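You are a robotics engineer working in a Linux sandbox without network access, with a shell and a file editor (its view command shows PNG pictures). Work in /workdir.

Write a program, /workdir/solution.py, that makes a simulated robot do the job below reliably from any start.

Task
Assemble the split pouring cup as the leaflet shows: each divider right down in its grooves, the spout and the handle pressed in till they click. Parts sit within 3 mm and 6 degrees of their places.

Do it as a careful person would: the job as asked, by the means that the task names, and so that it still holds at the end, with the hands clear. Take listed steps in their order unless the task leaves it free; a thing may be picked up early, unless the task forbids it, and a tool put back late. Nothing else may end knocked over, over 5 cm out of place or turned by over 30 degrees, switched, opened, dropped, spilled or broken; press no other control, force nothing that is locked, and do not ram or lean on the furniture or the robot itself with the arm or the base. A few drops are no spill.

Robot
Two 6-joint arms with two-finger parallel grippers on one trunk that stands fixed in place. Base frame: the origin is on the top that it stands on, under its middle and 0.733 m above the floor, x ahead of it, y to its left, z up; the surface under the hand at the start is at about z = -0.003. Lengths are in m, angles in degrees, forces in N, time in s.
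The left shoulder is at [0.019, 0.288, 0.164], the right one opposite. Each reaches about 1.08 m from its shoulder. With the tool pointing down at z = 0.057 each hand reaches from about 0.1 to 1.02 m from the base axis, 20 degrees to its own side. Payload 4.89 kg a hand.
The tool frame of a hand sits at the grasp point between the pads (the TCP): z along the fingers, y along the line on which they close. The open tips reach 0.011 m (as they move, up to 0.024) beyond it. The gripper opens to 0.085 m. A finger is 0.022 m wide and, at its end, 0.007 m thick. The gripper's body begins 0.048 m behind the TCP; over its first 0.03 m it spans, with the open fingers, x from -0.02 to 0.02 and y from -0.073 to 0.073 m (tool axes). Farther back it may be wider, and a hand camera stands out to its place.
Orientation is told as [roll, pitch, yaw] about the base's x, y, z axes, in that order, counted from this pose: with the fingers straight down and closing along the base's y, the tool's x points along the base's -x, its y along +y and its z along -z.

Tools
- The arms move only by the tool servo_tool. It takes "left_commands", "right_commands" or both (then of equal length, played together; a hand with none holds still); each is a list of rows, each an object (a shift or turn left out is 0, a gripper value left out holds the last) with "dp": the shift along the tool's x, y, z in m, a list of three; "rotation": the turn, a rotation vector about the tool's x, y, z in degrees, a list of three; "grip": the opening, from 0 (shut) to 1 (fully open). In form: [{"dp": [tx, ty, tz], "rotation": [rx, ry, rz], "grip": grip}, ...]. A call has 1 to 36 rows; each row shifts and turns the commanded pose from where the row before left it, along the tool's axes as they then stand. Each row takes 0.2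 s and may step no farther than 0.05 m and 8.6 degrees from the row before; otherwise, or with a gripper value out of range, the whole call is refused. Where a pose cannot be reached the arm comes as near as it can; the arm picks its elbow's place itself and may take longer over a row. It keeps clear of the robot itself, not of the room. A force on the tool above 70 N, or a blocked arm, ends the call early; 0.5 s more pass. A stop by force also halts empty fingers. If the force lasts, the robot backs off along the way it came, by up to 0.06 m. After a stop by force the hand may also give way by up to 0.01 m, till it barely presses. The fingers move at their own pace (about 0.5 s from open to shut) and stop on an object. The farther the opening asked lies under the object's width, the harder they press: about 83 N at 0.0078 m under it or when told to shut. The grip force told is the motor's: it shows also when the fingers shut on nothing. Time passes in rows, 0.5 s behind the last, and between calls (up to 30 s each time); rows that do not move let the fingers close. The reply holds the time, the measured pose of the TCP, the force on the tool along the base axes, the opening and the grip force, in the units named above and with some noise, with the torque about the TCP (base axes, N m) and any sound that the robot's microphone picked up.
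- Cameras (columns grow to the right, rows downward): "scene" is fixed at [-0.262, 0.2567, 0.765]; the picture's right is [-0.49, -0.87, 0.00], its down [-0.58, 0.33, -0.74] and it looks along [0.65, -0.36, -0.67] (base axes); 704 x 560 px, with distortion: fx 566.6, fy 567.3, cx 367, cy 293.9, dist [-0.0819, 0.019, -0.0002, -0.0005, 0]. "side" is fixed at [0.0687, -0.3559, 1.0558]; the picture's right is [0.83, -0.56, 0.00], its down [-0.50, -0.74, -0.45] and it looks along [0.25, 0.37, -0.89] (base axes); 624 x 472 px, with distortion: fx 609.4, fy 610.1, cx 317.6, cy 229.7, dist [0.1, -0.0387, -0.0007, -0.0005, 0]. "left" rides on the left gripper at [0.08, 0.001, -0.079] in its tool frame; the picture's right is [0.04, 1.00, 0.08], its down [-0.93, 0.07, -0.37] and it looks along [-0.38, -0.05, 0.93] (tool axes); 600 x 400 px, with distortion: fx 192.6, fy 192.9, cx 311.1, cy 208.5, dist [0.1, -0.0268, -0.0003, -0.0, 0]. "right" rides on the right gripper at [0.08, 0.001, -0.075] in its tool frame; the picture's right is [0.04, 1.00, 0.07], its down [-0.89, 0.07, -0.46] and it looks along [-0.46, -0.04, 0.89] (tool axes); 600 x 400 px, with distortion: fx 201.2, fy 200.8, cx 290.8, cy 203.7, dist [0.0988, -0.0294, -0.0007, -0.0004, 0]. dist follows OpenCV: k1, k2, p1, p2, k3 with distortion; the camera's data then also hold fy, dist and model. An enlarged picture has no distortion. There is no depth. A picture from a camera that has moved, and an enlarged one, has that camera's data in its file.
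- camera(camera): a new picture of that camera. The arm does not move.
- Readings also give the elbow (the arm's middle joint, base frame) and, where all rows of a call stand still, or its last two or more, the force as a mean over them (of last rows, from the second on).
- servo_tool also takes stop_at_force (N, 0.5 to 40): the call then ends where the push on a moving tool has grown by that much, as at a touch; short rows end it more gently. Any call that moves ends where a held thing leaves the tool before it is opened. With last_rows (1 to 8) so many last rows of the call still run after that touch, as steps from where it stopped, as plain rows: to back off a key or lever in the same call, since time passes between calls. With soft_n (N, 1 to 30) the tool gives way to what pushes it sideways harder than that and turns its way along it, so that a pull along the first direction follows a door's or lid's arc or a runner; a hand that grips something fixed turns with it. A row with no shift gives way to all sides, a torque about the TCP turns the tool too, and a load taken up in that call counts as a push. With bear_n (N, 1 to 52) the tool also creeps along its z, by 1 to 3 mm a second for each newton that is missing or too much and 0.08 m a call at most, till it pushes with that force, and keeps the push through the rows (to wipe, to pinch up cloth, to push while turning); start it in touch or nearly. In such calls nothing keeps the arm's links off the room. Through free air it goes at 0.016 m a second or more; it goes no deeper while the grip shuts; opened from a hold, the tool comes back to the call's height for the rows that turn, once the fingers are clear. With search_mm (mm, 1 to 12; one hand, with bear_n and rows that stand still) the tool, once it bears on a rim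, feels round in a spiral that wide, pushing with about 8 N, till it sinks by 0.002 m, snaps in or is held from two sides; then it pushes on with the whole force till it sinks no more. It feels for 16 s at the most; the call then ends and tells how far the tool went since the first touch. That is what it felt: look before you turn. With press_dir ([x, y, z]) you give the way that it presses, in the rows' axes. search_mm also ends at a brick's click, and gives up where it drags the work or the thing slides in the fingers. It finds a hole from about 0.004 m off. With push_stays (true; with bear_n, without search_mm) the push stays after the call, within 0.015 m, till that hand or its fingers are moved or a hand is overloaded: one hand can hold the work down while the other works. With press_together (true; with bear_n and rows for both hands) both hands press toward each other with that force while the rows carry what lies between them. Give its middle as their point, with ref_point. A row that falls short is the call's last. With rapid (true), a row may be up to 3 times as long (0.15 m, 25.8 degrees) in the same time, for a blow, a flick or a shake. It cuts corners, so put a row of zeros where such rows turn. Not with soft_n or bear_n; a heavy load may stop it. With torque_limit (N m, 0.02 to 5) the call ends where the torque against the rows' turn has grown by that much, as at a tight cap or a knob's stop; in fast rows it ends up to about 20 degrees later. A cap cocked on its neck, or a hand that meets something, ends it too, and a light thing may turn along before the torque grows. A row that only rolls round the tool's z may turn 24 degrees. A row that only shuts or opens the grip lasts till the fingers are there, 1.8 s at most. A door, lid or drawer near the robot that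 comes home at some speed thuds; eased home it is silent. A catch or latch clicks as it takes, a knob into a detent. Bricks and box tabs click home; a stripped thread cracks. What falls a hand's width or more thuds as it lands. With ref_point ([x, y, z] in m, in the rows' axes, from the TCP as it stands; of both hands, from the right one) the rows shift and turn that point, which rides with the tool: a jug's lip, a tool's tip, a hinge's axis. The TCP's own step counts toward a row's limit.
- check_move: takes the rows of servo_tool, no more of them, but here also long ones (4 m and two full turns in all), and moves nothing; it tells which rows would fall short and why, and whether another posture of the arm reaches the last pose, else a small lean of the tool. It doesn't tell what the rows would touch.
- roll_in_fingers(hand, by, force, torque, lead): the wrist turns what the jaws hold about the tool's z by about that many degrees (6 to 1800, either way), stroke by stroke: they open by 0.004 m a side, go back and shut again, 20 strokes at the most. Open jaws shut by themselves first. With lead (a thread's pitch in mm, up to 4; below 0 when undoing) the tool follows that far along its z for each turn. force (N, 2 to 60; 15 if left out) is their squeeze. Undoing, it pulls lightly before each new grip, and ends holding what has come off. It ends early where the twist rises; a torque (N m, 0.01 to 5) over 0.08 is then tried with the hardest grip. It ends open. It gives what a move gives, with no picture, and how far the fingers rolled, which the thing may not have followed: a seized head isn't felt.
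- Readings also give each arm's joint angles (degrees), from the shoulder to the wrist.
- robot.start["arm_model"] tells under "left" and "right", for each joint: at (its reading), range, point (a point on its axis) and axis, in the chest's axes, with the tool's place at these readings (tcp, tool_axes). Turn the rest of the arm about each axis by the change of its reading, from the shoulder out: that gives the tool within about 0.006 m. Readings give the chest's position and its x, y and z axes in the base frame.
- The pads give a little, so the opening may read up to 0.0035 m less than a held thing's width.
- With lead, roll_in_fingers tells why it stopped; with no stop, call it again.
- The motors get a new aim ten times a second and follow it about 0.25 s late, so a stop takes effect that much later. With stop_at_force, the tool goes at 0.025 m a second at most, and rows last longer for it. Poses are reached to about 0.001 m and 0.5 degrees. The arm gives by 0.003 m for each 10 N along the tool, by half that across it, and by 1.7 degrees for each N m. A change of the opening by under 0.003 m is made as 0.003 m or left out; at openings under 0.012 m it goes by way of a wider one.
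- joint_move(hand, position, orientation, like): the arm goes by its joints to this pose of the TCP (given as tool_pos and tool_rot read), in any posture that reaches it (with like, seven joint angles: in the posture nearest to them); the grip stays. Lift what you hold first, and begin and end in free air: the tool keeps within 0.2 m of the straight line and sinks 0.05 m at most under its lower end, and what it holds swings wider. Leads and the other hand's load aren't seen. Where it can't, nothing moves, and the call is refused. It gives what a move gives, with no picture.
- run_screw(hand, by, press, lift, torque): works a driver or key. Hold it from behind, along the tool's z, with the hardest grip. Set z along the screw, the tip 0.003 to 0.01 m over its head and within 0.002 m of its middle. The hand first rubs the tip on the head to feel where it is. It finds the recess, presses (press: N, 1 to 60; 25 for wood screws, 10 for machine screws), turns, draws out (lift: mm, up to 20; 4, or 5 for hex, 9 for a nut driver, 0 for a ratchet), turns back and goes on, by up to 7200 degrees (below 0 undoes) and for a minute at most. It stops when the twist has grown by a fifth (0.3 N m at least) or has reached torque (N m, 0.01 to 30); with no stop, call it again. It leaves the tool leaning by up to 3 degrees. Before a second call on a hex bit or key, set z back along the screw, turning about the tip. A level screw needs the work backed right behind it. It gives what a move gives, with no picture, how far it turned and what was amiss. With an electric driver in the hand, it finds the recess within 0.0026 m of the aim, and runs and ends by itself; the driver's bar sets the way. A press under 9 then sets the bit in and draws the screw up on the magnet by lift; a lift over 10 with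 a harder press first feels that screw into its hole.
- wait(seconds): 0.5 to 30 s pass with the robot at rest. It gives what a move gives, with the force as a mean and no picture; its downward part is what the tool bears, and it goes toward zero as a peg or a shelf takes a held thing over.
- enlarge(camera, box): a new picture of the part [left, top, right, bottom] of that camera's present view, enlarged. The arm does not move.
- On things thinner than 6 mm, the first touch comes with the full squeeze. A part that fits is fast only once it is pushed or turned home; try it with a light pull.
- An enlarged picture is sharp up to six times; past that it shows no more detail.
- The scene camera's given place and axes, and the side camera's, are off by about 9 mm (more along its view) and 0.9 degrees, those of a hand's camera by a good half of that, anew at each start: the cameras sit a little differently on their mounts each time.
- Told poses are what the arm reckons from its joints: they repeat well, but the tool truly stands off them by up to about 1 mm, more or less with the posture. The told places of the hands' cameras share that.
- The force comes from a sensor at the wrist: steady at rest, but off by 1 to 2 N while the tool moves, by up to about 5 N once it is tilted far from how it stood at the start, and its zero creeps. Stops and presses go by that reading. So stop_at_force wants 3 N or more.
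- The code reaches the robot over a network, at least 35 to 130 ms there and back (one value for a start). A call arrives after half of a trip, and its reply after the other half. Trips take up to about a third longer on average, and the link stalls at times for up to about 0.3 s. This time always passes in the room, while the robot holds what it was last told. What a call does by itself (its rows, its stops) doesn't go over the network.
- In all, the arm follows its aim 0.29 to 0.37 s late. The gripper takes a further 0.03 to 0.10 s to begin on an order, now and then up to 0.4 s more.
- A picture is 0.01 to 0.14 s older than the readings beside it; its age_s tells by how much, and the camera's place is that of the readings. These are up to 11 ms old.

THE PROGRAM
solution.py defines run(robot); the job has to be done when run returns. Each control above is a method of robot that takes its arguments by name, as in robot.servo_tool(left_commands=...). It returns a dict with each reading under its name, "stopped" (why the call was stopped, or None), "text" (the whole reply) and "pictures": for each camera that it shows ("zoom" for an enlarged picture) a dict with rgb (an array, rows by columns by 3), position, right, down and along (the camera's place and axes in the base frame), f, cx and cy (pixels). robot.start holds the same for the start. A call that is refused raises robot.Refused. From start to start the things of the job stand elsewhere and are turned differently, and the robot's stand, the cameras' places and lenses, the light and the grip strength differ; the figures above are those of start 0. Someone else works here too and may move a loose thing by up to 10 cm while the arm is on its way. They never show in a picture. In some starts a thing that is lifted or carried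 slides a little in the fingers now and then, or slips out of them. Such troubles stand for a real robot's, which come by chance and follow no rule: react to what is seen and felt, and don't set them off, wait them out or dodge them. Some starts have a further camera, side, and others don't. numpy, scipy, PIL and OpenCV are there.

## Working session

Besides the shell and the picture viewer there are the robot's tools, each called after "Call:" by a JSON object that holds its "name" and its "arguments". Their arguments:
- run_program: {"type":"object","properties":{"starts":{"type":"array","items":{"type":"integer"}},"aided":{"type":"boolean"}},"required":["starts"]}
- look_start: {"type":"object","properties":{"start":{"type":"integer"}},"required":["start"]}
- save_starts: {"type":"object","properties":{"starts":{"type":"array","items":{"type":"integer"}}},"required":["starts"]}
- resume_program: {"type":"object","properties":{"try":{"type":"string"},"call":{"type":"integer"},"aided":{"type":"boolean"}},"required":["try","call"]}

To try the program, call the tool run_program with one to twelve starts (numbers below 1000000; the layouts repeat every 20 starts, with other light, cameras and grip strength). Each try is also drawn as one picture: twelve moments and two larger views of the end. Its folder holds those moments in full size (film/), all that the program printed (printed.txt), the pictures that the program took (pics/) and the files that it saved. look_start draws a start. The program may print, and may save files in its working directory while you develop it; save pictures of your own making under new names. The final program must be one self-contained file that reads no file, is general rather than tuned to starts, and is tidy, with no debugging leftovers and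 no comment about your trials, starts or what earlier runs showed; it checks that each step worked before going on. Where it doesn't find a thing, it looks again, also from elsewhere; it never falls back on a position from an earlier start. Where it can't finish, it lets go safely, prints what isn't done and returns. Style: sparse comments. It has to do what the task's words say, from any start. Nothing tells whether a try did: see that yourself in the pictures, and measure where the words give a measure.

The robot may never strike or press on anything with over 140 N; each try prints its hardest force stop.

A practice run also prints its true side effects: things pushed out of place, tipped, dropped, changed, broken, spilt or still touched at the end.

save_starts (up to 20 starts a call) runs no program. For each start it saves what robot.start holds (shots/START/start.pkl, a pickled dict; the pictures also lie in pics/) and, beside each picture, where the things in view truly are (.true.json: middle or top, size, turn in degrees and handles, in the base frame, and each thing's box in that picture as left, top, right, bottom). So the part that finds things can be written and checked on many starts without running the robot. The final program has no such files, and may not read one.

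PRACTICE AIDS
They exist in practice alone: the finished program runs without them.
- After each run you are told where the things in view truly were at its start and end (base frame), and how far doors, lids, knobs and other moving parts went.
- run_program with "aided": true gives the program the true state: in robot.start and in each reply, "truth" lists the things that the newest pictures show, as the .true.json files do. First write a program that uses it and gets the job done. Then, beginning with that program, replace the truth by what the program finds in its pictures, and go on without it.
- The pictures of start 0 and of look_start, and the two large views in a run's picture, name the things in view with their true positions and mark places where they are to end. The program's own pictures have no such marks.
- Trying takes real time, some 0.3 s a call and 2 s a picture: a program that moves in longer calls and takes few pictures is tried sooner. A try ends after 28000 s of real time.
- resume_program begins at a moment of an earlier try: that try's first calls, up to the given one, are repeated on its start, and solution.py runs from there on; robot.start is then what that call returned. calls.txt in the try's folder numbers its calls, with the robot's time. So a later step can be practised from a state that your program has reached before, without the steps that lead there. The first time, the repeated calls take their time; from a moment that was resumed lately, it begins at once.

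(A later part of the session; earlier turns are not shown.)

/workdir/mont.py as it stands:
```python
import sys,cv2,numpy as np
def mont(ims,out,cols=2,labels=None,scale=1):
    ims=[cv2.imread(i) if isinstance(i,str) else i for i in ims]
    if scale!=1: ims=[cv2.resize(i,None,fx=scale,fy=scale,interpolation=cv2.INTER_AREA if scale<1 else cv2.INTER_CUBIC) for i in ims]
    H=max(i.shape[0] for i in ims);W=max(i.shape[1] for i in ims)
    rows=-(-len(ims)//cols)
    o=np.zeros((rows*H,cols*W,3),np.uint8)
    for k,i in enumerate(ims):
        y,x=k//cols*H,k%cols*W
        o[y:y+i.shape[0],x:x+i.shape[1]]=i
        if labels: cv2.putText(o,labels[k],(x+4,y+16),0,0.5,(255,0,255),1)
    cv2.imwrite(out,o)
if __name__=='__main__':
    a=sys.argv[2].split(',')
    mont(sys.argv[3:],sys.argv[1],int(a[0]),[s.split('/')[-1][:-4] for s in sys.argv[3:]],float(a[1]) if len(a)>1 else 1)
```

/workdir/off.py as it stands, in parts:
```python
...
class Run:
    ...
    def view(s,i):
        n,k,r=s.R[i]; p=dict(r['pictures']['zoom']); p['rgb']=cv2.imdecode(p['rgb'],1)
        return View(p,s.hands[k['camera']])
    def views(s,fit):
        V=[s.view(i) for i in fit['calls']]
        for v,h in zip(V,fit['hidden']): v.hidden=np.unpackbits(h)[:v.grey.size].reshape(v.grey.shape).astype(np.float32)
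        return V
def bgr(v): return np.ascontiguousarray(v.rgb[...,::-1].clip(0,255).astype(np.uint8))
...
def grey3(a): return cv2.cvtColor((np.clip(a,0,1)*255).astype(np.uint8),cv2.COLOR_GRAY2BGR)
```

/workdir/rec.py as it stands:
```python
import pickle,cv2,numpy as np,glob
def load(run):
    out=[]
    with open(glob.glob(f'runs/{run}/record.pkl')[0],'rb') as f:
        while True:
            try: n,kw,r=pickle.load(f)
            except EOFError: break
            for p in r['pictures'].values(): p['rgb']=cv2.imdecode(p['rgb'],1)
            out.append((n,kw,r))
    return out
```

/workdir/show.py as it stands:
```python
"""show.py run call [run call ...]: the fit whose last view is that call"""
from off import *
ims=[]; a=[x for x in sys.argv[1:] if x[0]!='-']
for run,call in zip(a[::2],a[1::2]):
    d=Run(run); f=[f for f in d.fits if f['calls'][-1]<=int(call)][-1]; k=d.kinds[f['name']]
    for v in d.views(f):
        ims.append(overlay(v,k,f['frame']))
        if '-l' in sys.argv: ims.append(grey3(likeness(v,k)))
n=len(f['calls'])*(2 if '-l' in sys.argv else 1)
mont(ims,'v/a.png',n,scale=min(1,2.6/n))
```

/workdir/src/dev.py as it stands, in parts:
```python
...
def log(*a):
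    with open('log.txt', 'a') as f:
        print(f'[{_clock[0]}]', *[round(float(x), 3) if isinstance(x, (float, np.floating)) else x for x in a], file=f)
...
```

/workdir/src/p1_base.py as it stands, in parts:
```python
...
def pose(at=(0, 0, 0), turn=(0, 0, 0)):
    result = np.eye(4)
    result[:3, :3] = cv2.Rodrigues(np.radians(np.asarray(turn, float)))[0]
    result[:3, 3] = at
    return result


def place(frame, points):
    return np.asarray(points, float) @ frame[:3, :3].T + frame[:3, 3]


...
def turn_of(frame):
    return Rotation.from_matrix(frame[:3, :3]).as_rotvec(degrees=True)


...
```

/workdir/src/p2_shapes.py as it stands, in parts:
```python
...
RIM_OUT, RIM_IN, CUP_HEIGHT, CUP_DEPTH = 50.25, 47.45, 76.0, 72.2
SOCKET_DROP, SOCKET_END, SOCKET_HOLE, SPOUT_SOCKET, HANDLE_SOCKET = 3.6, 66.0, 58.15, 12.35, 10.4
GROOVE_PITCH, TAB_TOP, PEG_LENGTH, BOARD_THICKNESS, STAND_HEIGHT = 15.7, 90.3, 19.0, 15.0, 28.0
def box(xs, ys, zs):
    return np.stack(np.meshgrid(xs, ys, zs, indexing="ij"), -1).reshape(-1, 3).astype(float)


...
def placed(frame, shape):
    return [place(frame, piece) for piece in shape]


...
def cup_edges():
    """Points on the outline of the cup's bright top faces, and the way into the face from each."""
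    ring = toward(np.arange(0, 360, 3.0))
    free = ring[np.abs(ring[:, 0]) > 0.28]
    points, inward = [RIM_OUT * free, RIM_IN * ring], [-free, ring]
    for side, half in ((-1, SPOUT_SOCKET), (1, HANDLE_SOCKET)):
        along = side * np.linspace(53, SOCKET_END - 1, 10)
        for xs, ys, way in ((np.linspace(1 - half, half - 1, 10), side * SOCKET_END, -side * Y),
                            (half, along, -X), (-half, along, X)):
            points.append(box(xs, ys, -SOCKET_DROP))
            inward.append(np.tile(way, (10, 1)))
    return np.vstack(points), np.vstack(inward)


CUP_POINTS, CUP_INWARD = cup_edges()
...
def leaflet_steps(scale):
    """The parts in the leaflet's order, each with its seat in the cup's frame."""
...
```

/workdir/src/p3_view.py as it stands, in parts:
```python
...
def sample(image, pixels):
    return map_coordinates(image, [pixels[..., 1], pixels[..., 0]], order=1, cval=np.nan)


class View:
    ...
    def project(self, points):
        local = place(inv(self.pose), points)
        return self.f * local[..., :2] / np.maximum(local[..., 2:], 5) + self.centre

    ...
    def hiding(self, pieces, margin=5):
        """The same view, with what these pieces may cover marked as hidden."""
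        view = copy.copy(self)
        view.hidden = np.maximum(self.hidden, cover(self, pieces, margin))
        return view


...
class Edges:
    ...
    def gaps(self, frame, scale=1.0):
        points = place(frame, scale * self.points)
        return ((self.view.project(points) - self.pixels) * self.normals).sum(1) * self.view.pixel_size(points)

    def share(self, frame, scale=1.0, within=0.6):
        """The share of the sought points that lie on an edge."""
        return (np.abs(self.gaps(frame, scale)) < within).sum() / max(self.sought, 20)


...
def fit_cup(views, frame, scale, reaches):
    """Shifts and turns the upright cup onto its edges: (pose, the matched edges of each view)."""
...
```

```bash
cd /workdir && cat > last.py <<'EOF'
import sys; from rec import load
R=load(sys.argv[1])
for a in (sys.argv[2:] or ['-1']):
    i=int(a)
    n,k,r=R[i]; print(i,n,{a:len(b) if isinstance(b,list) else b for a,b in k.items()})
    hands=[h for h in ('left','right') if h+'_commands' in k] or ['left','right']
    skip=[h for h in ('left','right') if h not in hands]
    print('   ',' | '.join(l for l in r['text'].split('\n') if not any(w in l for w in('chest','allow','grasp_f')) and not any(l.startswith(s) for s in skip))[:900])
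EOF
python3 last.py 012_start3 338 339 340 341; python3 last.py 012_start35 253 254 255 256; python3 last.py 012_start35 335 336 337 338 339 340 341 342 343
```

```text
338 servo_tool {'right_commands': 2}
    time_s: 473.2 | right_tool_pos: [0.3809, -0.0889, 0.1317] | right_tool_rot: [1.7, 15.5, 86.4] | right_force: [-0.4, -0.2, 1.0] | right_wrist_torque: [0.1, -0.05, 0.04] | right_gripper_width: 0.0369 | right_joint angles: [34.9, 8.6, 0.0, 112.1, 109.5, 101.0, -50.1] | right_elbow: [0.1081, -0.378, 0.5841]
339 servo_tool {'stop_at_force': 5, 'right_commands': 18}
    time_s: 477.6 | right_tool_pos: [0.3808, -0.0891, 0.1289] | right_tool_rot: [1.7, 15.5, 86.4] | right_force: [-0.1, -0.4, 0.6] | right_wrist_torque: [0.09, 0.0, 0.05] | right_gripper_width: 0.0369 | right_joint angles: [34.9, 8.8, 0.0, 112.4, 110.0, 101.0, -50.1] | right_elbow: [0.1088, -0.3769, 0.584]
340 servo_tool {'right_commands': 8}
    time_s: 479.9 | right_tool_pos: [0.3804, -0.089, 0.1603] | right_tool_rot: [1.7, 15.5, 86.4] | right_force: [-0.2, -0.7, 0.3] | right_wrist_torque: [0.15, 0.0, 0.02] | right_gripper_width: 0.0369 | right_joint angles: [35.0, 6.6, 0.0, 109.7, 105.1, 101.0, -50.1] | right_elbow: [0.096, -0.3862, 0.586]
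341 servo_tool {'left_commands': 3}
    time_s: 481.2 | left_tool_pos: [0.4468, 0.0217, 0.2558] | left_tool_rot: [0.2, -15.1, -116.7] | left_force: [0.2, -0.2, 0.0] | left_mean force: [0.39, -0.29, -0.11] | left_wrist_torque: [0.03, 0.04, 0.0] | left_gripper_width: 0.0847 | left_joint angles: [25.1, 5.5, 0.0, 98.9, 104.1, 74.9, -91.7] | left_elbow: [0.094, 0.3971, 0.5872]
253 servo_tool {'right_commands': 7}
    time_s: 382.8 | right_tool_pos: [0.4579, -0.0174, 0.2248] | right_tool_rot: [-1.1, -15.0, 145.0] | right_force: [-0.3, -0.2, 0.6] | right_wrist_torque: [-0.01, -0.06, -0.01] | right_gripper_width: 0.0851 | right_joint angles: [25.7, 11.4, 0.0, 95.0, 99.9, 76.4, -120.0] | right_elbow: [0.1329, -0.3771, 0.581]
254 enlarge {'camera': 'right', 'box': 4}
    4.68 times; it has an f, cx and cy of its own
255 servo_tool {'right_commands': 13}
    time_s: 387.1 | right_tool_pos: [0.4112, -0.3556, 0.5823] | right_tool_rot: [-0.2, -1.1, 46.8] | right_force: [0.7, 0.7, -0.1] | right_wrist_torque: [-0.13, 0.12, 0.0] | right_gripper_width: 0.0851 | right_joint angles: [-12.2, -11.1, 0.0, 63.0, 52.6, 89.2, -59.0] | right_elbow: [-0.0179, -0.3959, 0.581]
256 servo_tool {'left_commands': 3}
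    time_s: 388.6 | left_tool_pos: [0.3367, 0.0676, 0.2309] | left_tool_rot: [0.2, -0.3, -102.9] | left_force: [0.2, 0.3, -0.7] | left_mean force: [0.15, 0.36, -0.78] | left_wrist_torque: [-0.03, 0.05, -0.03] | left_gripper_width: 0.0157 | left_joint angles: [34.3, -6.6, 0.0, 113.5, 107.1, 89.7, -68.6] | left_elbow: [0.016, 0.4421, 0.5861]
335 servo_tool {'right_commands': 3}
    time_s: 503.1 | right_tool_pos: [0.3181, 0.1421, 0.1481] | right_tool_rot: [0.7, -2.3, 76.5] | right_force: [1.0, 0.6, 0.6] | right_wrist_torque: [-0.11, 0.14, 0.02] | right_gripper_width: 0.0157 | right_joint angles: [52.2, 20.0, 0.0, 96.9, 118.6, 88.4, -24.3] | right_elbow: [0.1431, -0.3008, 0.564]
336 servo_tool {'right_commands': 3}
    time_s: 504.5 | right_tool_pos: [0.3191, 0.1422, 0.1332] | right_tool_rot: [0.7, -2.3, 76.5] | right_force: [0.6, 0.4, 0.7] | right_wrist_torque: [-0.07, 0.09, 0.02] | right_gripper_width: 0.0157 | right_joint angles: [52.1, 20.9, 0.0, 97.9, 120.6, 88.4, -24.3] | right_elbow: [0.1479, -0.296, 0.561]
337 servo_tool {'right_commands': 2}
    time_s: 505.7 | right_tool_pos: [0.319, 0.1434, 0.1333] | right_tool_rot: [0.7, -2.3, 76.5] | right_force: [0.7, 0.5, 0.4] | right_wrist_torque: [-0.08, 0.1, 0.01] | right_gripper_width: 0.0157 | right_joint angles: [52.2, 21.1, 0.0, 97.7, 120.6, 88.4, -24.3] | right_elbow: [0.1478, -0.2948, 0.5611]
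338 servo_tool {'left_commands': 3}
    time_s: 507.1 | left_tool_pos: [0.4638, 0.1736, 0.2419] | left_tool_rot: [0.2, -14.9, -171.6] | left_force: [-0.1, 0.4, 0.1] | left_wrist_torque: [-0.04, 0.01, 0.03] | left_gripper_width: 0.0851 | left_joint angles: [12.1, 3.4, 0.0, 99.6, 89.1, 84.7, -160.2] | left_elbow: [0.0829, 0.408, 0.5879]
339 enlarge {'camera': 'left', 'box': 4}
    5.86 times; it has an f, cx and cy of its own
340 servo_tool {'left_commands': 7}
    time_s: 509.5 | left_tool_pos: [0.4065, 0.2693, 0.2418] | left_tool_rot: [0.1, -15.1, -125.5] | left_force: [-0.1, 0.6, -0.2] | left_wrist_torque: [-0.09, -0.01, 0.01] | left_gripper_width: 0.0851 | left_joint angles: [-5.3, -15.0, 0.0, 117.0, 92.1, 78.5, -131.7] | left_elbow: [-0.049, 0.4029, 0.5751]
341 enlarge {'camera': 'left', 'box': 4}
    5.40 times; it has an f, cx and cy of its own
342 servo_tool {'right_commands': 2}
    time_s: 511.1 | right_tool_pos: [0.3225, 0.1417, 0.1285] | right_tool_rot: [0.7, -2.3, 74.4] | right_force: [0.7, 0.8, 0.6] | right_wrist_torque: [-0.12, 0.11, 0.02] | right_gripper_width: 0.0157 | right_joint angles: [51.9, 21.3, 0.0, 98.1, 121.4, 88.5, -22.5] | right_elbow: [0.1499, -0.294, 0.56]
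343 servo_tool {'stop_at_force': 5, 'right_commands': 18}
    time_s: 513.2 | right_tool_pos: [0.3224, 0.1417, 0.1231] | right_tool_rot: [0.7, -2.3, 74.4] | right_force: [0.4, 0.3, 0.2] | right_wrist_torque: [-0.06, 0.07, 0.0] | right_gripper_width: 0.0157 | right_joint angles: [51.9, 21.7, 0.0, 98.5, 122.1, 88.5, -22.5] | right_elbow: [0.1509, -0.292, 0.5589] | stopped in row 7 (right hand): the force on the tool changed by as much as was asked; the commanded pose now lies on the row's line, as far along as the tool got
```

```bash
cd /workdir && python3 show.py 012_start35 334 012_start35 341 012_start35 373 012_start3 336
```

```text
(no output)
```

View /workdir/v/a.png

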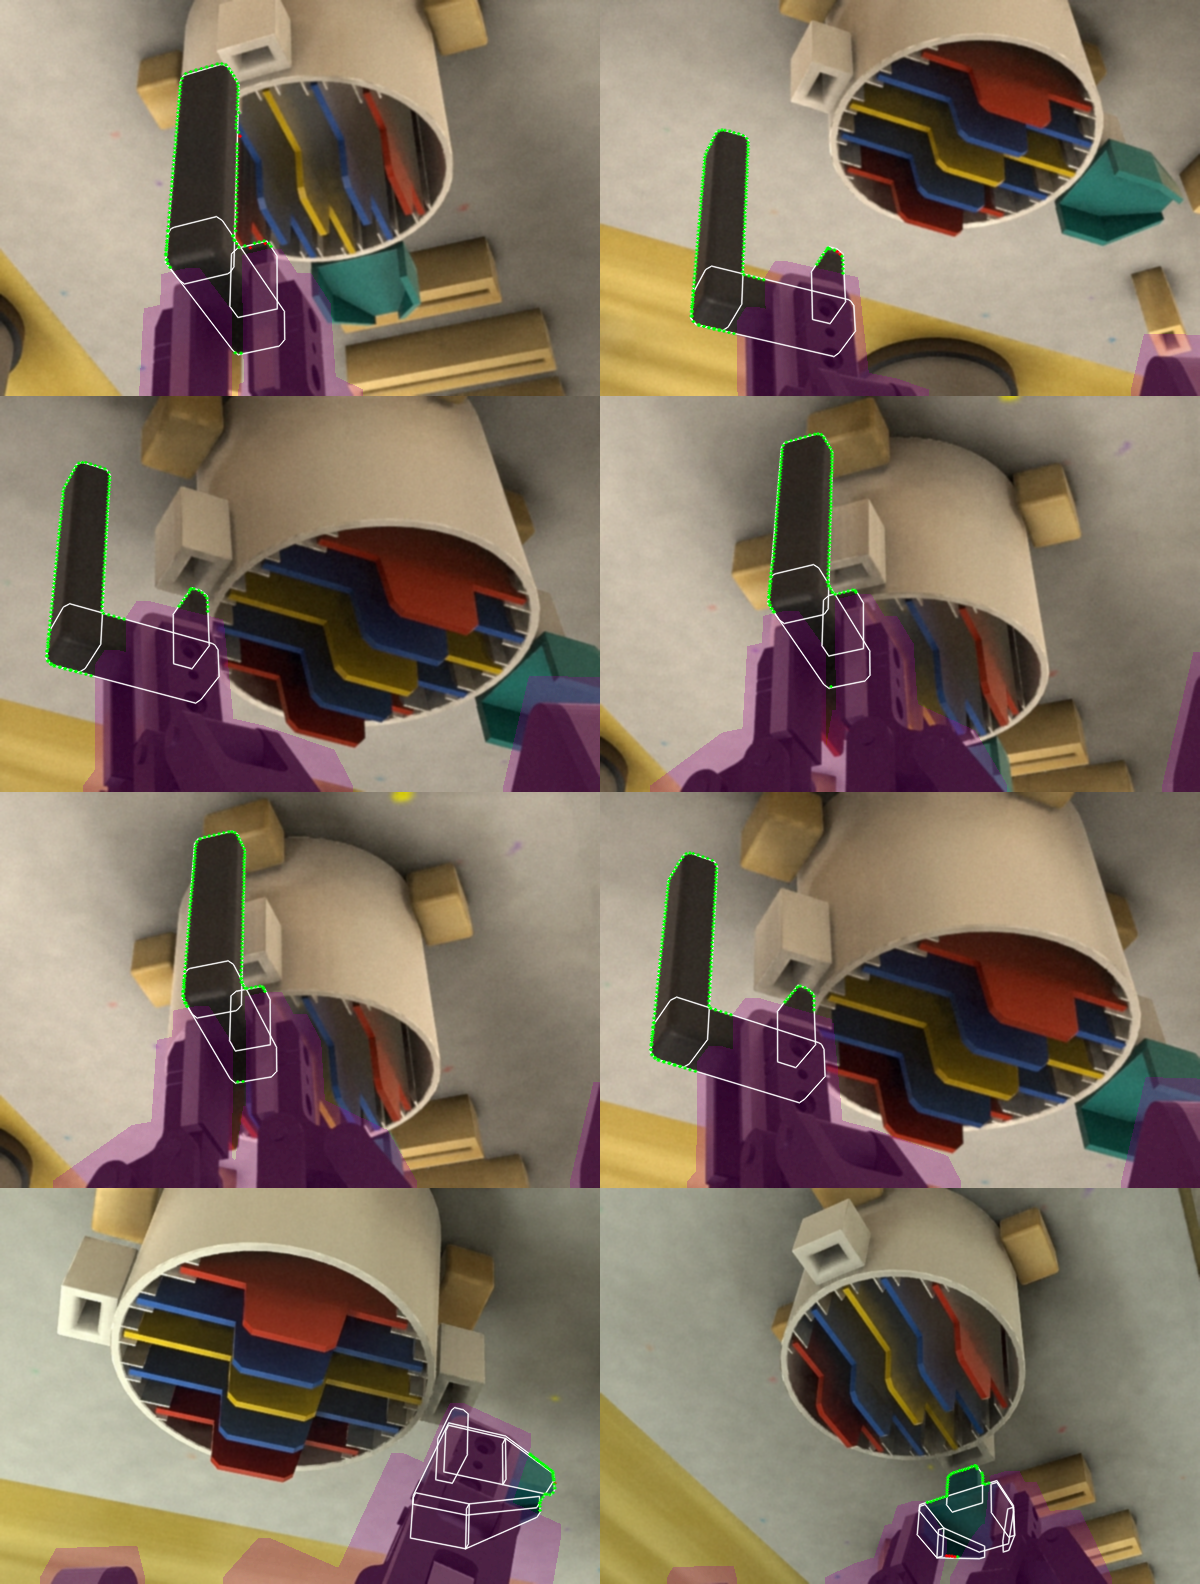

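```bash
cd /workdir && python3 -c "
from rec import load
R=load('012_start3')
n,k,r=R[339]; print(r['text']); print(r['stopped']); print(k['right_commands'][:3])
R=load('012_start35')
n,k,r=R[255]; print(r['text']); print(r['stopped']); print(k['right_commands'])
"; cat off.py show.py
```

```text
time_s: 477.6
left_tool_pos: [0.4468, 0.0217, 0.2558]
left_tool_rot: [0.2, -15.1, -116.7]
left_force: [0.4, -0.4, 0.0]
left_wrist_torque: [0.05, 0.07, -0.02]
left_gripper_width: 0.0847
left_grasp_force: 0.0
left_joint angles: [25.1, 5.5, 0.0, 98.9, 104.1, 74.9, -91.7]
left_elbow: [0.094, 0.3971, 0.5872]
right_tool_pos: [0.3808, -0.0891, 0.1289]
right_tool_rot: [1.7, 15.5, 86.4]
right_force: [-0.1, -0.4, 0.6]
right_wrist_torque: [0.09, 0.0, 0.05]
right_gripper_width: 0.0369
right_grasp_force: 50.8
right_joint angles: [34.9, 8.8, 0.0, 112.4, 110.0, 101.0, -50.1]
right_elbow: [0.1088, -0.3769, 0.584]
right joints allow a turn about the tool's z of: [220.0, 0.0]
chest position: [-0.0, -0.0001, 0.164]
chest axes: [[1.0, 0.0, 0.0], [0.0, 1.0, 0.0], [0.0, 0.0, 1.0]]
None
[{'dp': [-0.0003831759395288259, -3.7851286537659235e-05, 0.0013897089798828547], 'rotation': [-8.709167548803459e-17, -5.400521445476299e-15, 1.1686328107483695e-16]}, {'dp': [-0.00038317593952881166, -3.785128653771608e-05, 0.0013897089798828688], 'rotation': [-1.828755327765425e-16, -2.277702388128414e-15, 3.309796522436021e-16]}, {'dp': [-0.0003831759395288259, -3.7851286537659235e-05, 0.0013897089798828547], 'rotation': [-1.828755327765425e-16, -2.277702388128414e-15, 3.309796522436021e-16]}]
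time_s: 387.1
left_tool_pos: [0.3368, 0.0675, 0.2309]
left_tool_rot: [0.2, -0.3, -102.9]
left_force: [0.2, 0.1, -0.8]
left_wrist_torque: [0.0, 0.06, -0.03]
left_gripper_width: 0.0095
left_grasp_force: 0.0
left_joint angles: [34.3, -6.6, 0.0, 113.5, 107.1, 89.8, -68.6]
left_elbow: [0.016, 0.4421, 0.5861]
right_tool_pos: [0.4112, -0.3556, 0.5823]
right_tool_rot: [-0.2, -1.1, 46.8]
right_force: [0.7, 0.7, -0.1]
right_wrist_torque: [-0.13, 0.12, 0.0]
right_gripper_width: 0.0851
right_grasp_force: 0.1
right_joint angles: [-12.2, -11.1, 0.0, 63.0, 52.6, 89.2, -59.0]
right_elbow: [-0.0179, -0.3959, 0.581]
right joints allow a turn about the tool's z of: [230.0, -110.0]
chest position: [-0.0003, -0.0001, 0.1642]
chest axes: [[1.0, 0.0, 0.0], [0.0, 1.0, 0.0], [0.0, 0.0, 1.0]]
None
[{'dp': [0.005074605025353492, 0.024639479978753313, -0.03260406617802454], 'rotation': [2.02755594369081, 1.24788296936199, 7.9111379185988095]}, {'dp': [0.00905305344010543, 0.022494589084370433, -0.03328537826829733], 'rotation': [1.8544928760954615, 1.247882969361989, 7.9534861818198745]}, {'dp': [0.012731307199013202, 0.019893464803544363, -0.03373491657381453], 'rotation': [1.6805471703300703, 1.247882969361992, 7.992049016377691]}, {'dp': [0.01603958185986329, 0.01688886292277789, -0.03396143171399126], 'rotation': [1.505801615129743, 1.2478829693619857, 8.026808068451668]}, {'dp': [0.018916020343598718, 0.013541722527725312, -0.03398068048863041], 'rotation': [1.3303393799145546, 1.2478829693619906, 8.057746794615538]}, {'dp': [0.021308202787841197, 0.009919930041722182, -0.03381473352027638], 'rotation': [1.1542439752054632, 1.247882969361992, 8.084850469711256]}, {'dp': [0.023174435142331504, 0.006096942358988088, -0.03349109688906555], 'rotation': [0.9775992128778144, 1.2478829693619895, 8.108106193857395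]}, {'dp': [0.024484783470029015, 0.0021502969980024887, -0.03304167553823356], 'rotation': [0.800489166271438, 1.247882969361991, 8.127502898588869]}, {'dp': [0.02522182726444241, -0.0018399605080005018, -0.032501610666232576], 'rotation': [0.6229981301762608, 1.2478829693619904, 8.14303135212467]}, {'dp': [0.02538111214269402, -0.005792900087886323, -0.031908026828675475], 'rotation': [0.44521058071258385, 1.2478829693619902, 8.154684163761925]}, {'dp': [0.02497128984249637, -0.009628348549596637, -0.03129872695393931], 'rotation': [0.2672111351250141, 1.247882969361991, 8.162455787393487]}, {'dp': [0.024013941343418586, -0.01326851564616777, -0.03071087486266049], 'rotation': [0.08908451150923054, 1.2478829693619904, 8.166342524147366]}, {'dp': [-1.4210854715202004e-17, 0.0, 0.0], 'rotation': [0.0, 0.0, -2.1877855099782444e-15]}]
"""offline helpers: rebuild the views of a recorded fit"""
import pickle,os,types,glob,sys
for f in sorted(glob.glob('src/p[1-9]_*.py')): exec(open(f).read())
from mont import mont
np.set_printoptions(precision=2, suppress=True, linewidth=200, legacy='1.25')
def log(*a): pass
class Run:
    def __init__(s,run):
        s.name=run; s.__dict__.update(pickle.load(open(f'runs/{run}/cal.pkl','rb')))
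        s.hands={k:types.SimpleNamespace(**v) for k,v in s.hands.items()}
        s.R=[]
        with open(f'runs/{run}/record.pkl','rb') as f:
            while True:
                try: s.R.append(pickle.load(f))
                except EOFError: break
        s.fits=pickle.load(open(f'runs/{run}/fits.pkl','rb')) if os.path.exists(f'runs/{run}/fits.pkl') else []
        s.kinds={k.name:k for k,_ in leaflet_steps(s.scale)}
    def view(s,i):
        n,k,r=s.R[i]; p=dict(r['pictures']['zoom']); p['rgb']=cv2.imdecode(p['rgb'],1)
        return View(p,s.hands[k['camera']])
    def views(s,fit):
        V=[s.view(i) for i in fit['calls']]
        for v,h in zip(V,fit['hidden']): v.hidden=np.unpackbits(h)[:v.grey.size].reshape(v.grey.shape).astype(np.float32)
        return V
def bgr(v): return np.ascontiguousarray(v.rgb[...,::-1].clip(0,255).astype(np.uint8))
def overlay(v,k,f,reach=1,crop=None,floor=-1e9):
    im=bgr(v); im[v.hidden>0]=im[v.hidden>0]//4*3+np.array([40,0,40],np.uint8)
    for p in k.shape:
        cv2.polylines(im,[cv2.convexHull((v.project(place(f,p))*8).astype(np.int32))],True,(255,255,255),1,cv2.LINE_AA,3)
    m=match_part(v,k,f,reach,floor)
    for p,g in zip(m.pixels,m.gaps(f)): cv2.circle(im,tuple((p*8).astype(int)),8,(0,255,0) if abs(g)<0.6 else (0,0,255),-1,cv2.LINE_AA,3)
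    if crop:
        c=v.project(place(f,k.middle)); im=cv2.getRectSubPix(im,(crop,crop),tuple(map(float,np.clip(c,0,v.size-1))))
    return im
def grey3(a): return cv2.cvtColor((np.clip(a,0,1)*255).astype(np.uint8),cv2.COLOR_GRAY2BGR)
"""show.py run call [run call ...]: the fit whose last view is that call"""
from off import *
ims=[]; a=[x for x in sys.argv[1:] if x[0]!='-']
for run,call in zip(a[::2],a[1::2]):
    d=Run(run); f=[f for f in d.fits if f['calls'][-1]<=int(call)][-1]; k=d.kinds[f['name']]
    for v in d.views(f):
        ims.append(overlay(v,k,f['frame']))
        if '-l' in sys.argv: ims.append(grey3(likeness(v,k)))
n=len(f['calls'])*(2 if '-l' in sys.argv else 1)
mont(ims,'v/a.png',n,scale=min(1,2.6/n))
```

```bash
cd /workdir && cat > showcup.py <<'EOF'
"""showcup.py run call ...: refit the cup in the views of that fit"""
from off import *
def cupviews(d,f):
    k=d.kinds[f['name']]; steps=leaflet_steps(d.scale)
    n=sum(1 for g in d.fits if g['tag']=='seated' and g['calls'][-1]<f['calls'][-1] and np.mean(g['shares'])>.35)
    pieces=placed(f['frame'],k.shape)+[place(d.cup@s,p) for kk,s in steps[:n] for p in kk.shape]
    pieces=[np.maximum(p,(-np.inf,-np.inf,d.cup[2,3]-5)) for p in pieces]
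    return [v.hiding(pieces) for v in d.views(f)]
if __name__=='__main__':
    ims=[]; a=sys.argv[1:]
    for run,call in zip(a[::2],a[1::2]):
        d=Run(run); f=[f for f in d.fits if f['calls'][-1]<=int(call)][-1]
        V=cupviews(d,f)
        cup,M=fit_cup(V,d.cup,d.scale,(2.2,1.5,.8)); e=inv(d.cup)@cup; print(e[:3,3],turn_of(e)[2])
        for v,m in zip(V,M):
            im=bgr(v); im[v.hidden>0]=im[v.hidden>0]//4*3+np.array([40,0,40],np.uint8)
            im=cv2.resize(im,None,fx=1.5,fy=1.5,interpolation=cv2.INTER_CUBIC)
            for p in v.project(place(cup,d.scale*CUP_POINTS)): cv2.circle(im,tuple(((p+.5)*12-4).astype(int)),8,(255,0,0),-1,cv2.LINE_AA,3)
            for p,g in zip(m.pixels,m.gaps(cup,d.scale)): cv2.circle(im,tuple(((p+.5)*12-4).astype(int)),10,(0,160,0) if abs(g)<0.6 else (0,0,255),-1,cv2.LINE_AA,3)
            ims.append(im)
    mont(ims,'v/a.png',2,scale=1)
EOF
python3 showcup.py 012_start35 341 012_start35 352; cat mont.py
```

```text
[ 0.14 -0.86  0.25] -1.782534927684788
[ 0.67 -0.34  0.33] 1.7516309897425177
import sys,cv2,numpy as np
def mont(ims,out,cols=2,labels=None,scale=1):
    ims=[cv2.imread(i) if isinstance(i,str) else i for i in ims]
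    if scale!=1: ims=[cv2.resize(i,None,fx=scale,fy=scale,interpolation=cv2.INTER_AREA if scale<1 else cv2.INTER_CUBIC) for i in ims]
    H=max(i.shape[0] for i in ims);W=max(i.shape[1] for i in ims)
    rows=-(-len(ims)//cols)
    o=np.zeros((rows*H,cols*W,3),np.uint8)
    for k,i in enumerate(ims):
        y,x=k//cols*H,k%cols*W
        o[y:y+i.shape[0],x:x+i.shape[1]]=i
        if labels: cv2.putText(o,labels[k],(x+4,y+16),0,0.5,(255,0,255),1)
    cv2.imwrite(out,o)
if __name__=='__main__':
    a=sys.argv[2].split(',')
    mont(sys.argv[3:],sys.argv[1],int(a[0]),[s.split('/')[-1][:-4] for s in sys.argv[3:]],float(a[1]) if len(a)>1 else 1)
```

View /workdir/v/a.png

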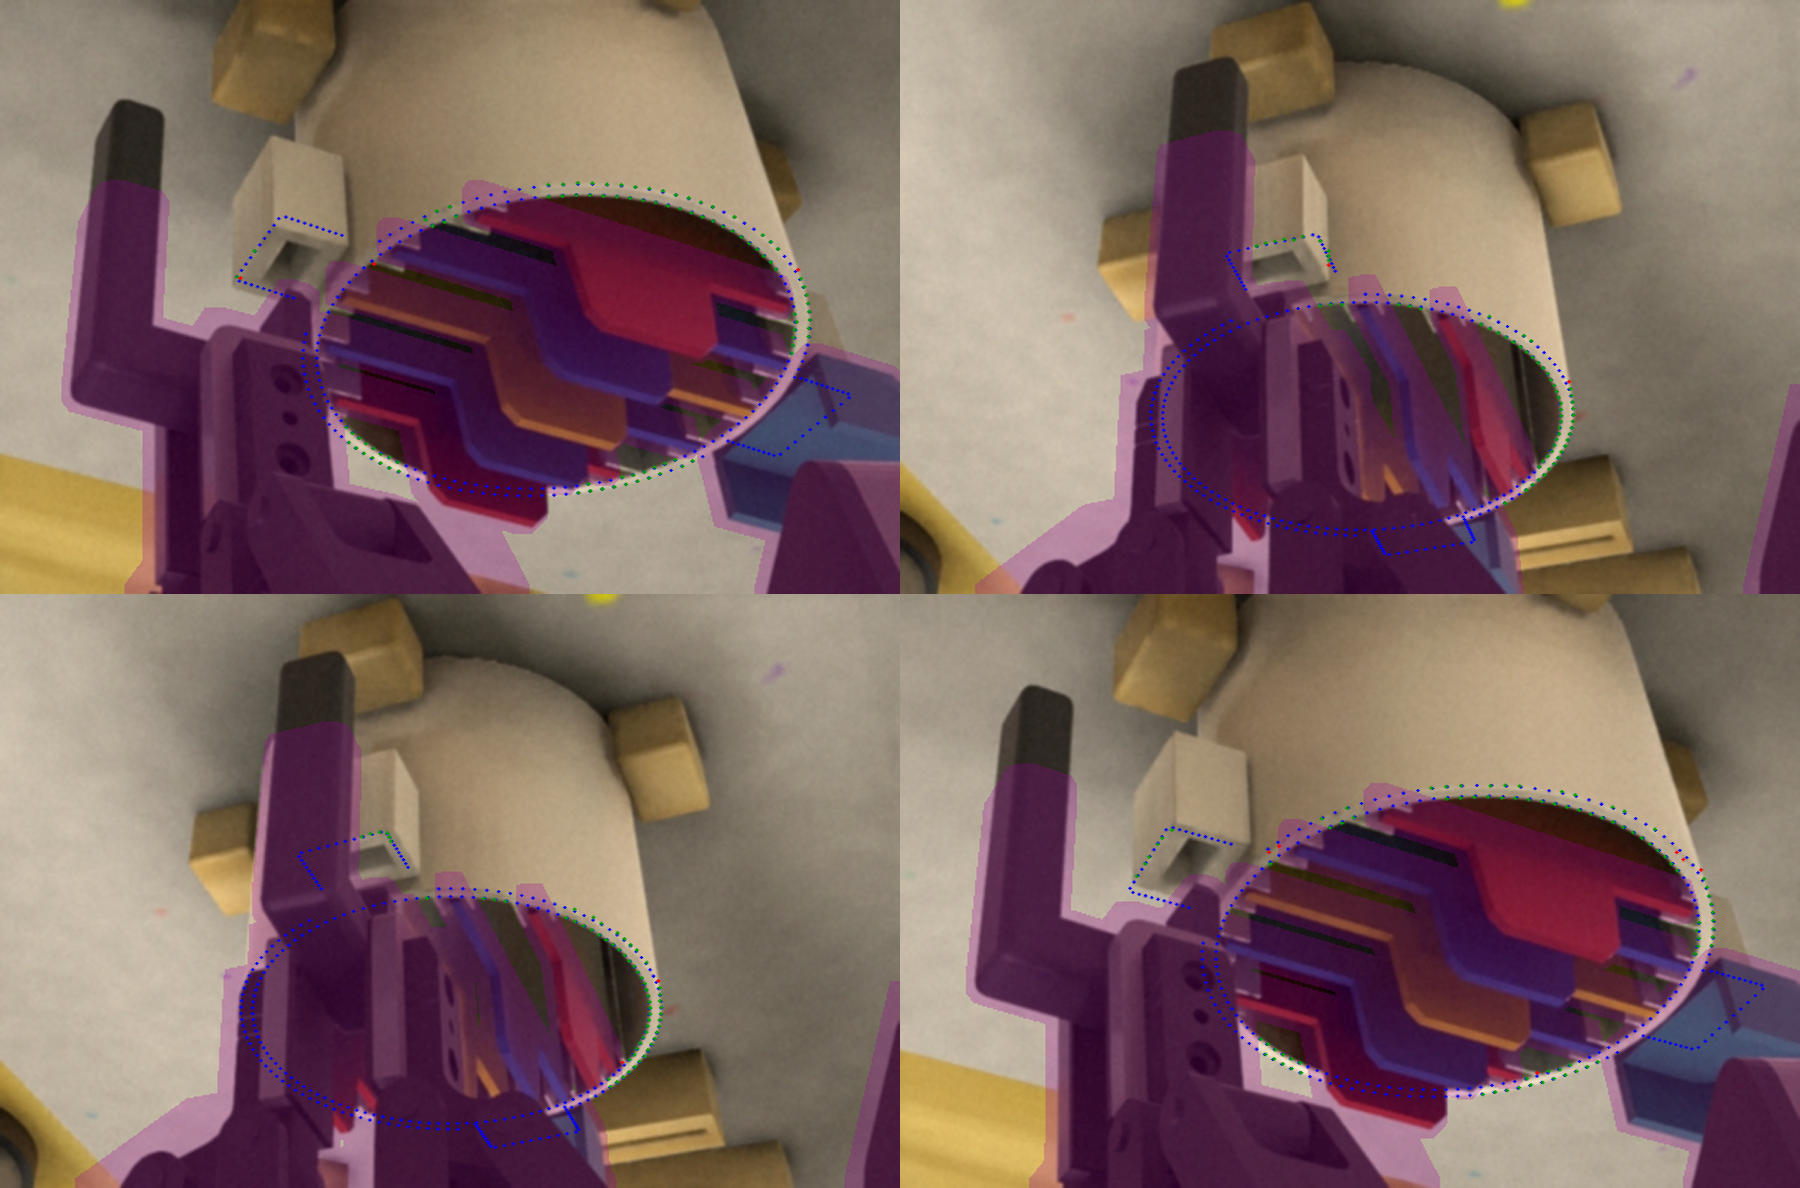

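```bash
cd /workdir && cat > hole.py <<'EOF'
from off import *
ims=[]
for run in ['012_start35','012_start3','012_start0','012_start57']:
    d=Run(run)
    idx=[i for i,(n,k,r) in enumerate(d.R[:31]) if n=='enlarge'][2:12]
    V=[d.view(i) for i in idx]
    for side in (-1,1):
        xs=np.arange(-16,16,.1); ys=np.arange(44,70,.1)
        P=np.stack(np.meshgrid(xs,side*ys,[-SOCKET_DROP]),-1)[:,:,0]
        G=[sample(v.grey,v.project(place(d.cup,d.scale*P))) for v in V]
        g=np.nanmean(G,0); im=grey3(g/255); ims.append(im)
        px=g[(ys>56.5)&(ys<60)].mean(0); py=g[:,np.abs(xs)<4].mean(1)
        dx=np.gradient(cv2.GaussianBlur(px[None],(0,0),2)[0]); dy=np.gradient(cv2.GaussianBlur(py[None],(0,0),2)[0])
        a=np.abs(xs)<9.5; b=(ys>53)&(ys<64)
        print(run,side,xs[a][dx[a].argmin()].round(2),xs[a][dx[a].argmax()].round(2),ys[b][dy[b].argmin()].round(2),ys[b][dy[b].argmax()].round(2))
mont(ims,'v/a.png',4)
EOF
python3 hole.py
```

```text
012_start35 -1 -8.1 7.8 54.4 61.3
012_start35 1 -6.2 5.8 54.2 61.4
012_start3 -1 -8.3 8.5 54.3 61.4
012_start3 1 -6.4 5.7 54.1 61.5
012_start0 -1 -8.2 8.5 54.1 61.5
012_start0 1 -6.3 6.1 54.5 61.3
012_start57 -1 -8.2 7.8 54.4 61.4
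012_start57 1 -6.2 5.7 54.1 61.5
```

View /workdir/v/a.png

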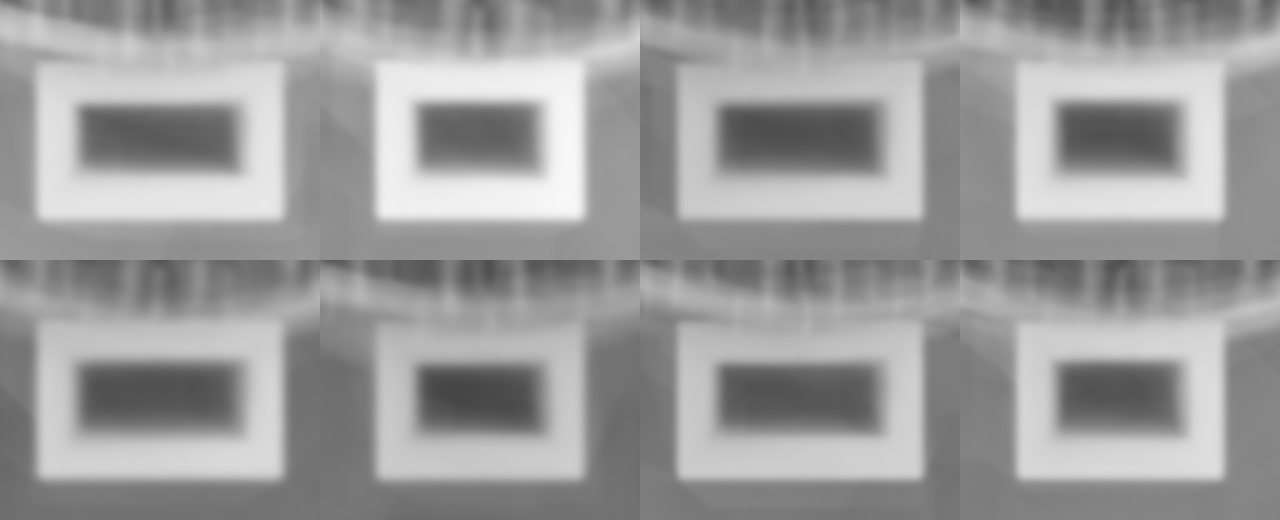

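```bash
cd /workdir && cat > evalcup.py <<'EOF'
from off import *
from showcup import cupviews
for run in sys.argv[1:]:
    d=Run(run); cup=d.cup; out=[]
    for f in d.fits:
        if f['tag'] in('held','seated'):
            V=cupviews(d,f)
            new,M=fit_cup(V,cup,d.scale,(2.2,1.5,.8))
            alt=[turn_of(inv(new)@fit_cup(V,cup@pose((1,-1,0),t*Z),d.scale,(2.2,1.5,.8))[0])[2] for t in(-1.8,1.8)]
            cup=new
            out.append(f"{f['name'][:2]}{f['tag'][0]} {turn_of(inv(d.cup)@cup)[2]:.1f}"+(f"({alt[0]:.1f},{alt[1]:.1f})" if max(np.abs(alt))>.25 else '')+f"/{min(m.share(cup,d.scale) for m in M):.1f}")
    print(run,' '.join(out))
EOF
R="012_start35 012_start3 012_start0 012_start57"; python3 evalcup.py $R
python3 - <<'EOF'
p='/workdir/src/p2_shapes.py'; s=open(p).read()
old=s[s.index("    for side, half in ((-1, SPOUT_SOCKET)"):s.index("    return np.vstack(points), np.vstack(inward)")]
new='''    for side, half in ((-1, SPOUT_SOCKET), (1, HANDLE_SOCKET)):
        hole = half - SOCKET_WALL
        across, outside, inside = np.linspace(-0.85, 0.85, 8), np.linspace(53, 65, 10), np.linspace(55.4, 60.3, 8)
        for xs, ys, way in ((half * across, SOCKET_END, -Y), (half, outside, -X), (-half, outside, X),
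                            (hole * across, 54.3, -Y), (hole * across, 61.5, Y), (hole, inside, X), (-hole, inside, -X)):
            points.append(box(xs, side * ys, -SOCKET_DROP))
            inward.append(np.tile(way * (1, side, 1), (len(points[-1]), 1)))
'''
s=s.replace(old,new)
s=s.replace("SOCKET_DROP, SOCKET_END, SOCKET_HOLE, SPOUT_SOCKET, HANDLE_SOCKET = 3.6, 66.0, 58.15, 12.35, 10.4","SOCKET_DROP, SOCKET_END, SOCKET_HOLE, SOCKET_WALL, SPOUT_SOCKET, HANDLE_SOCKET = 3.6, 66.0, 58.0, 4.05, 12.35, 10.4")
open(p,'w').write(s)
EOF
echo; python3 evalcup.py $R; ls runs/012_start3 | head -20
```

```text
012_start35 wih 0.0/1.0 wih 0.1/1.0 wis 0.4/1.0 meh 0.3/1.0 meh 0.3/1.0 mes 0.5/1.0 meh 0.5/1.0 meh 0.5/1.0 mes 0.3/1.0 nah 0.2/1.0 nah 0.2/1.0 nas 0.4/1.0 nah 0.4/1.0 nah 0.5/1.0 nas 0.6/1.0 sph 0.6/0.9 sph 0.4/0.8 sps 0.8/0.9 hah 0.9/0.9 hah -1.7(-0.8,4.1)/0.7 hah -2.8(-1.2,0.9)/0.7 hah -2.7(-0.4,0.1)/0.7 hah -2.3(-1.8,-0.0)/0.7
012_start3 wih 0.0/0.9 wih 0.0/0.9 wis 0.1/0.9 meh 0.2/1.0 meh 0.2/1.0 mes 0.3/1.0 meh 0.3/0.9 meh 0.3/0.9 mes 1.2/0.9 nah 1.3/1.0 nah 1.3/1.0 nas 1.2/1.0 nah 1.1/0.9 nah 1.2/0.8 nas 1.0/0.9 sph 1.0/0.9 sph 1.1/0.8 sps 1.1/1.0
012_start0 wih -0.0/1.0 wih -0.1/1.0 wis 0.1/1.0 meh 0.1/1.0 meh 0.1/1.0 mes -0.4/1.0 meh -0.4/1.0 meh -0.4/1.0 mes 0.1/1.0 nah 0.1/1.0 nah 0.0/1.0 nas 0.7/1.0 nah 0.7/1.0 nah 0.7/1.0 nas 1.4/1.0 sph 1.4/1.0 sph 1.4/0.9 sps 1.5/1.0 hah 1.6(-1.7,-0.0)/1.0 hah 1.8(-3.1,0.0)/0.9 has 0.5/0.9
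012_start57 wih -0.1/1.0 wih -0.1/0.9 wis 0.1/0.9 meh 0.2/0.9 meh 0.1/0.9 mes 0.1/1.0 meh 0.2/1.0 meh 0.2/1.0 mes -0.8/1.0 nah -0.9/1.0 nah -0.9/1.0 nas -1.4/1.0 nah -1.3/1.0 nah -1.4/1.0 nas -2.2/1.0 sph -2.3/1.0 sph -2.4/0.8 sps -2.1/1.0 hah -2.0/1.0 hah -2.1/0.9 has -3.7/0.9

012_start35 wih 0.0/0.9 wih 0.1/1.0 wis 0.4/0.9 meh 0.3/0.9 meh 0.3/1.0 mes 0.5/0.9 meh 0.5/0.9 meh 0.6/0.9 mes 0.4/0.9 nah 0.2/0.9 nah 0.2/0.9 nas 0.4/0.9 nah 0.5/0.9 nah 0.5/0.9 nas 0.6/0.9 sph 0.5/0.9 sph 0.4/0.8 sps 0.7/0.9 hah 0.8/0.9 hah -0.1/0.7 hah -0.2(-3.7,0.0)/0.7 hah -0.4(-3.7,0.0)/0.7 hah -0.2(-3.8,-0.0)/0.7
012_start3 wih 0.0/0.9 wih 0.1/0.9 wis 0.1/0.9 meh 0.2/0.9 meh 0.2/0.9 mes 0.3/0.9 meh 0.3/0.9 meh 0.3/0.9 mes 1.1/0.9 nah 1.3/0.9 nah 1.3/0.9 nas 1.2/1.0 nah 1.1/0.9 nah 1.2/0.8 nas 1.0/0.9 sph 1.0/0.9 sph 1.1/0.8 sps 1.0/0.9
012_start0 wih -0.0/1.0 wih -0.1/0.9 wis 0.1/0.9 meh 0.1/1.0 meh 0.1/1.0 mes -0.4/0.9 meh -0.4/1.0 meh -0.4/0.9 mes 0.1/0.9 nah 0.1/0.9 nah 0.1/0.9 nas 0.8/0.9 nah 0.7/0.9 nah 0.7/0.9 nas 1.4/0.9 sph 1.4/1.0 sph 1.4/0.8 sps 1.4/1.0 hah 1.5/0.9 hah 1.3(-3.7,0.0)/0.8 has 0.5/0.9
012_start57 wih -0.1/0.9 wih -0.1/0.8 wis 0.1/0.9 meh 0.2/0.9 meh 0.1/0.9 mes 0.1/0.9 meh 0.2/0.9 meh 0.2/0.9 mes -0.8/0.9 nah -0.9/0.9 nah -0.9/0.9 nas -1.4/0.9 nah -1.3/0.9 nah -1.4/0.9 nas -2.2/0.9 sph -2.3/0.9 sph -2.4/0.8 sps -2.1/0.9 hah -2.1/1.0 hah -2.1/0.9 has -3.7/0.9
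cal.pkl
calls.txt
film
film.png
fits.pkl
log.txt
pics
printed.txt
record.pkl
solution.py
```

```bash
cd /workdir && for r in runs/0{08,09,10,11,12}_start*; do echo "$r: grips $(grep -c 'gripped' $r/log.txt) left $(grep -c '>>.*left the tool' $r/log.txt)"; python3 - $r <<'EOF'
import re,sys
for l in open(sys.argv[1]+'/log.txt'):
    m=re.search(r' held .* d \[([^\]]*)\] r \[([^\]]*)\]',l)
    if m:
        d=[float(x) for x in m.group(1).split()]; r=[float(x) for x in m.group(2).split()]
        if max(map(abs,d))>2 or max(map(abs,r))>3.5: print('     ',l.strip()[:120])
    if '>>' in l and ('left the tool' in l or 'thud' in l): print('     ',l.strip()[:150])
EOF
done
```

```text
runs/008_start0: grips 0 left 0
runs/008_start1: grips 0 left 0
runs/008_start12: grips 0 left 0
runs/008_start16: grips 0 left 0
runs/008_start3: grips 0 left 0
runs/008_start30: grips 0 left 0
runs/008_start35: grips 0 left 0
runs/008_start57: grips 0 left 0
runs/009_start35: grips 2 left 0
runs/009_start9: grips 6 left 0
runs/010_start0: grips 6 left 0
      [88] held medium divider left [0.94 0.81] d [-1.6  0.7 -5.9] r [ 2.2 -0.  -0.3]
      [124] held medium divider left [0.94 0.99] d [-0.2  1.2 -7.6] r [ 2.6 -0.3 -0.2]
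      [155] held narrow divider left [0.97 0.99] d [ 0.4 -0.1 -6.4] r [-1.4  0.7 -0.2]
      [222] held spout right [0.68 1.  ] d [ 0.1 -1.2  0.5] r [-4.8 -4.   0.7]
runs/010_start3: grips 0 left 0
runs/010_start35: grips 2 left 0
      [54] held wide divider right [0.84 0.99] d [-0.   0.1 -5.6] r [-0.8  0.3  0.1]
runs/010_start57: grips 4 left 1
      [148]    >> 227.3 ['heard: thud', 'stopped in row 9 (left hand): the held thing left the tool; the commanded pose is now the measured one']
runs/011_start9: grips 0 left 0
runs/012_start0: grips 8 left 1
      [173]    >> 251.6 ['stopped in row 7 (right hand): the held thing left the tool; the commanded pose is now the measured one']
runs/012_start3: grips 8 left 2
      [51]    >> 66.5 ['stopped in row 5 (right hand): the held thing left the tool; the commanded pose is now the measured one']
      [87] held wide divider left [0.95 0.98] d [-0.3  0.8 -7.3] r [ 0.   0.2 -0.2]
      [135] held medium divider right [0.94 0.81] d [ 0.1  0.3 -6. ] r [ 0.  -0.1 -0.2]
      [165]    >> 227.7 ['stopped in row 4 (right hand): the held thing left the tool; the commanded pose is now the measured one']
      [247] held narrow divider right [0.95 1.  ] d [ 0.2 -0.3 -6.1] r [-1.2 -0.1  0.5]
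      [292] held narrow divider left [0.99 0.93] d [ 0.1  0.5 -5.6] r [-0.8  0.1  0.1]
runs/012_start35: grips 7 left 1
      [57] held wide divider right [0.96 0.67] d [ 0.   1.4 -7.2] r [ 1.9 -0.4  0.2]
      [382]    >> 569.0 ['stopped in row 15 (right hand): the held thing left the tool; the commanded pose is now the measured one']
runs/012_start57: grips 8 left 1
      [100] held medium divider left [0.92 1.  ] d [ 0.5 -0.8 -8.9] r [-0.9  0.1  0.1]
      [175]    >> 247.6 ['stopped in row 6 (right hand): the held thing left the tool; the commanded pose is now the measured one']
```

```bash
cd /workdir && grep -E "plan|down|push|released|seated|TROUBLE" runs/010_start0/log.txt | cut -c1-170; grep -B1 "seated" runs/010_start0/log.txt | grep "cup moved"; grep -n "Pinch((0, 0, 8\|TAB_TOP\b" runs/010_start0/solution.py | head; grep -E "down|released" runs/012_start0/log.txt
```

```text
[65] down True 0.354 [0.7 0.3 0.1] [-0.09  0.07  0.04]
[66] released 6.1 [ 0.5 -0.1 -0.3]
[72] seated wide divider left [0.89 0.91] d [0.7 0.9 0.2] r [0.  0.2 0.3]
[101] down True 0.883 [0.7 0.2 0.9] [-0.08  0.06  0.  ]
[102] released 6.1 [0.4 0.3 0. ]
[108] seated medium divider left [0.88 0.82] d [-0.1 -0.4 -0. ] r [ 0.1 -0.3  0.2]
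[132] down True 0.025 [ 0.4 -0.3  0.9] [-0.03  0.01  0.02]
[133] released 4.8 [ 0.2 -0.1  0. ]
[139] seated medium divider left [0.86 0.35] d [ 0.8 -0.1  0.6] r [-1.1 -1.7 -0. ]
[166] down True 0.79 [0.  0.5 0.8] [-0.11 -0.02  0.02]
[167] released 6.1 [0.1 0.4 0.1]
[173] seated narrow divider left [0.86 0.88] d [ 0.4  0.4 -0.1] r [ 0.2 -0.   0.1]
[199] down True -0.185 [-0.4  0.1  0. ] [-0.01  0.    0.02]
[200] released 5.7 [ 0.2 -0.4 -0.4]
[206] seated narrow divider left [0.87 0.  ] d [4.  0.4 2.9] r [0.6 0.5 0.5]
[232] down False 6.417 [ 0.  -1.6  2. ] [0.08 0.07 0.04]
[243]   push 5.6:3 4.2:3 3.7:4 2.5:3 2.5:3 2.2:6 2.1:8 1.3:10 1.1:12 1.0:12 0.3:15
[246] released 52.1 [ 0.9 -0.6  0.9]
[252] seated spout right [0.83 0.84] d [-0.5  0.1  0. ] r [ 1.2 -1.  -1.6]
[65] down 0.368 [0.6 0.  0.5]
[69] released 6.1 [ 0.7 -0.2  0. ]
[108] down 0.434 [ 0.6 -0.3  0.6]
[112] released 5.7 [ 0.  -0.2 -0.3]
[148] down 0.452 [ 0.  -0.2  1.4]
[152] released 5.7 [ 0.3 -0.3  0. ]
[219] down 0.806 [-0.3  0.4  0.6]
[223] released 5.7 [-1.1  0.2  0.9]
[258] down 0.92 [-0.2 -0.2  0. ]
[262] released 5.7 [ 0.2 -0.1 -0.4]
[300] down 1.805 [-0.2  0.5  1.1]
[304] released 41.2 [-0.2  0.5 -0.1]
[342] down 1.606 [ 0.6 -0.1  0.1]
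[349] released 18.5 [ 0.2  0.3 -0.3]
```

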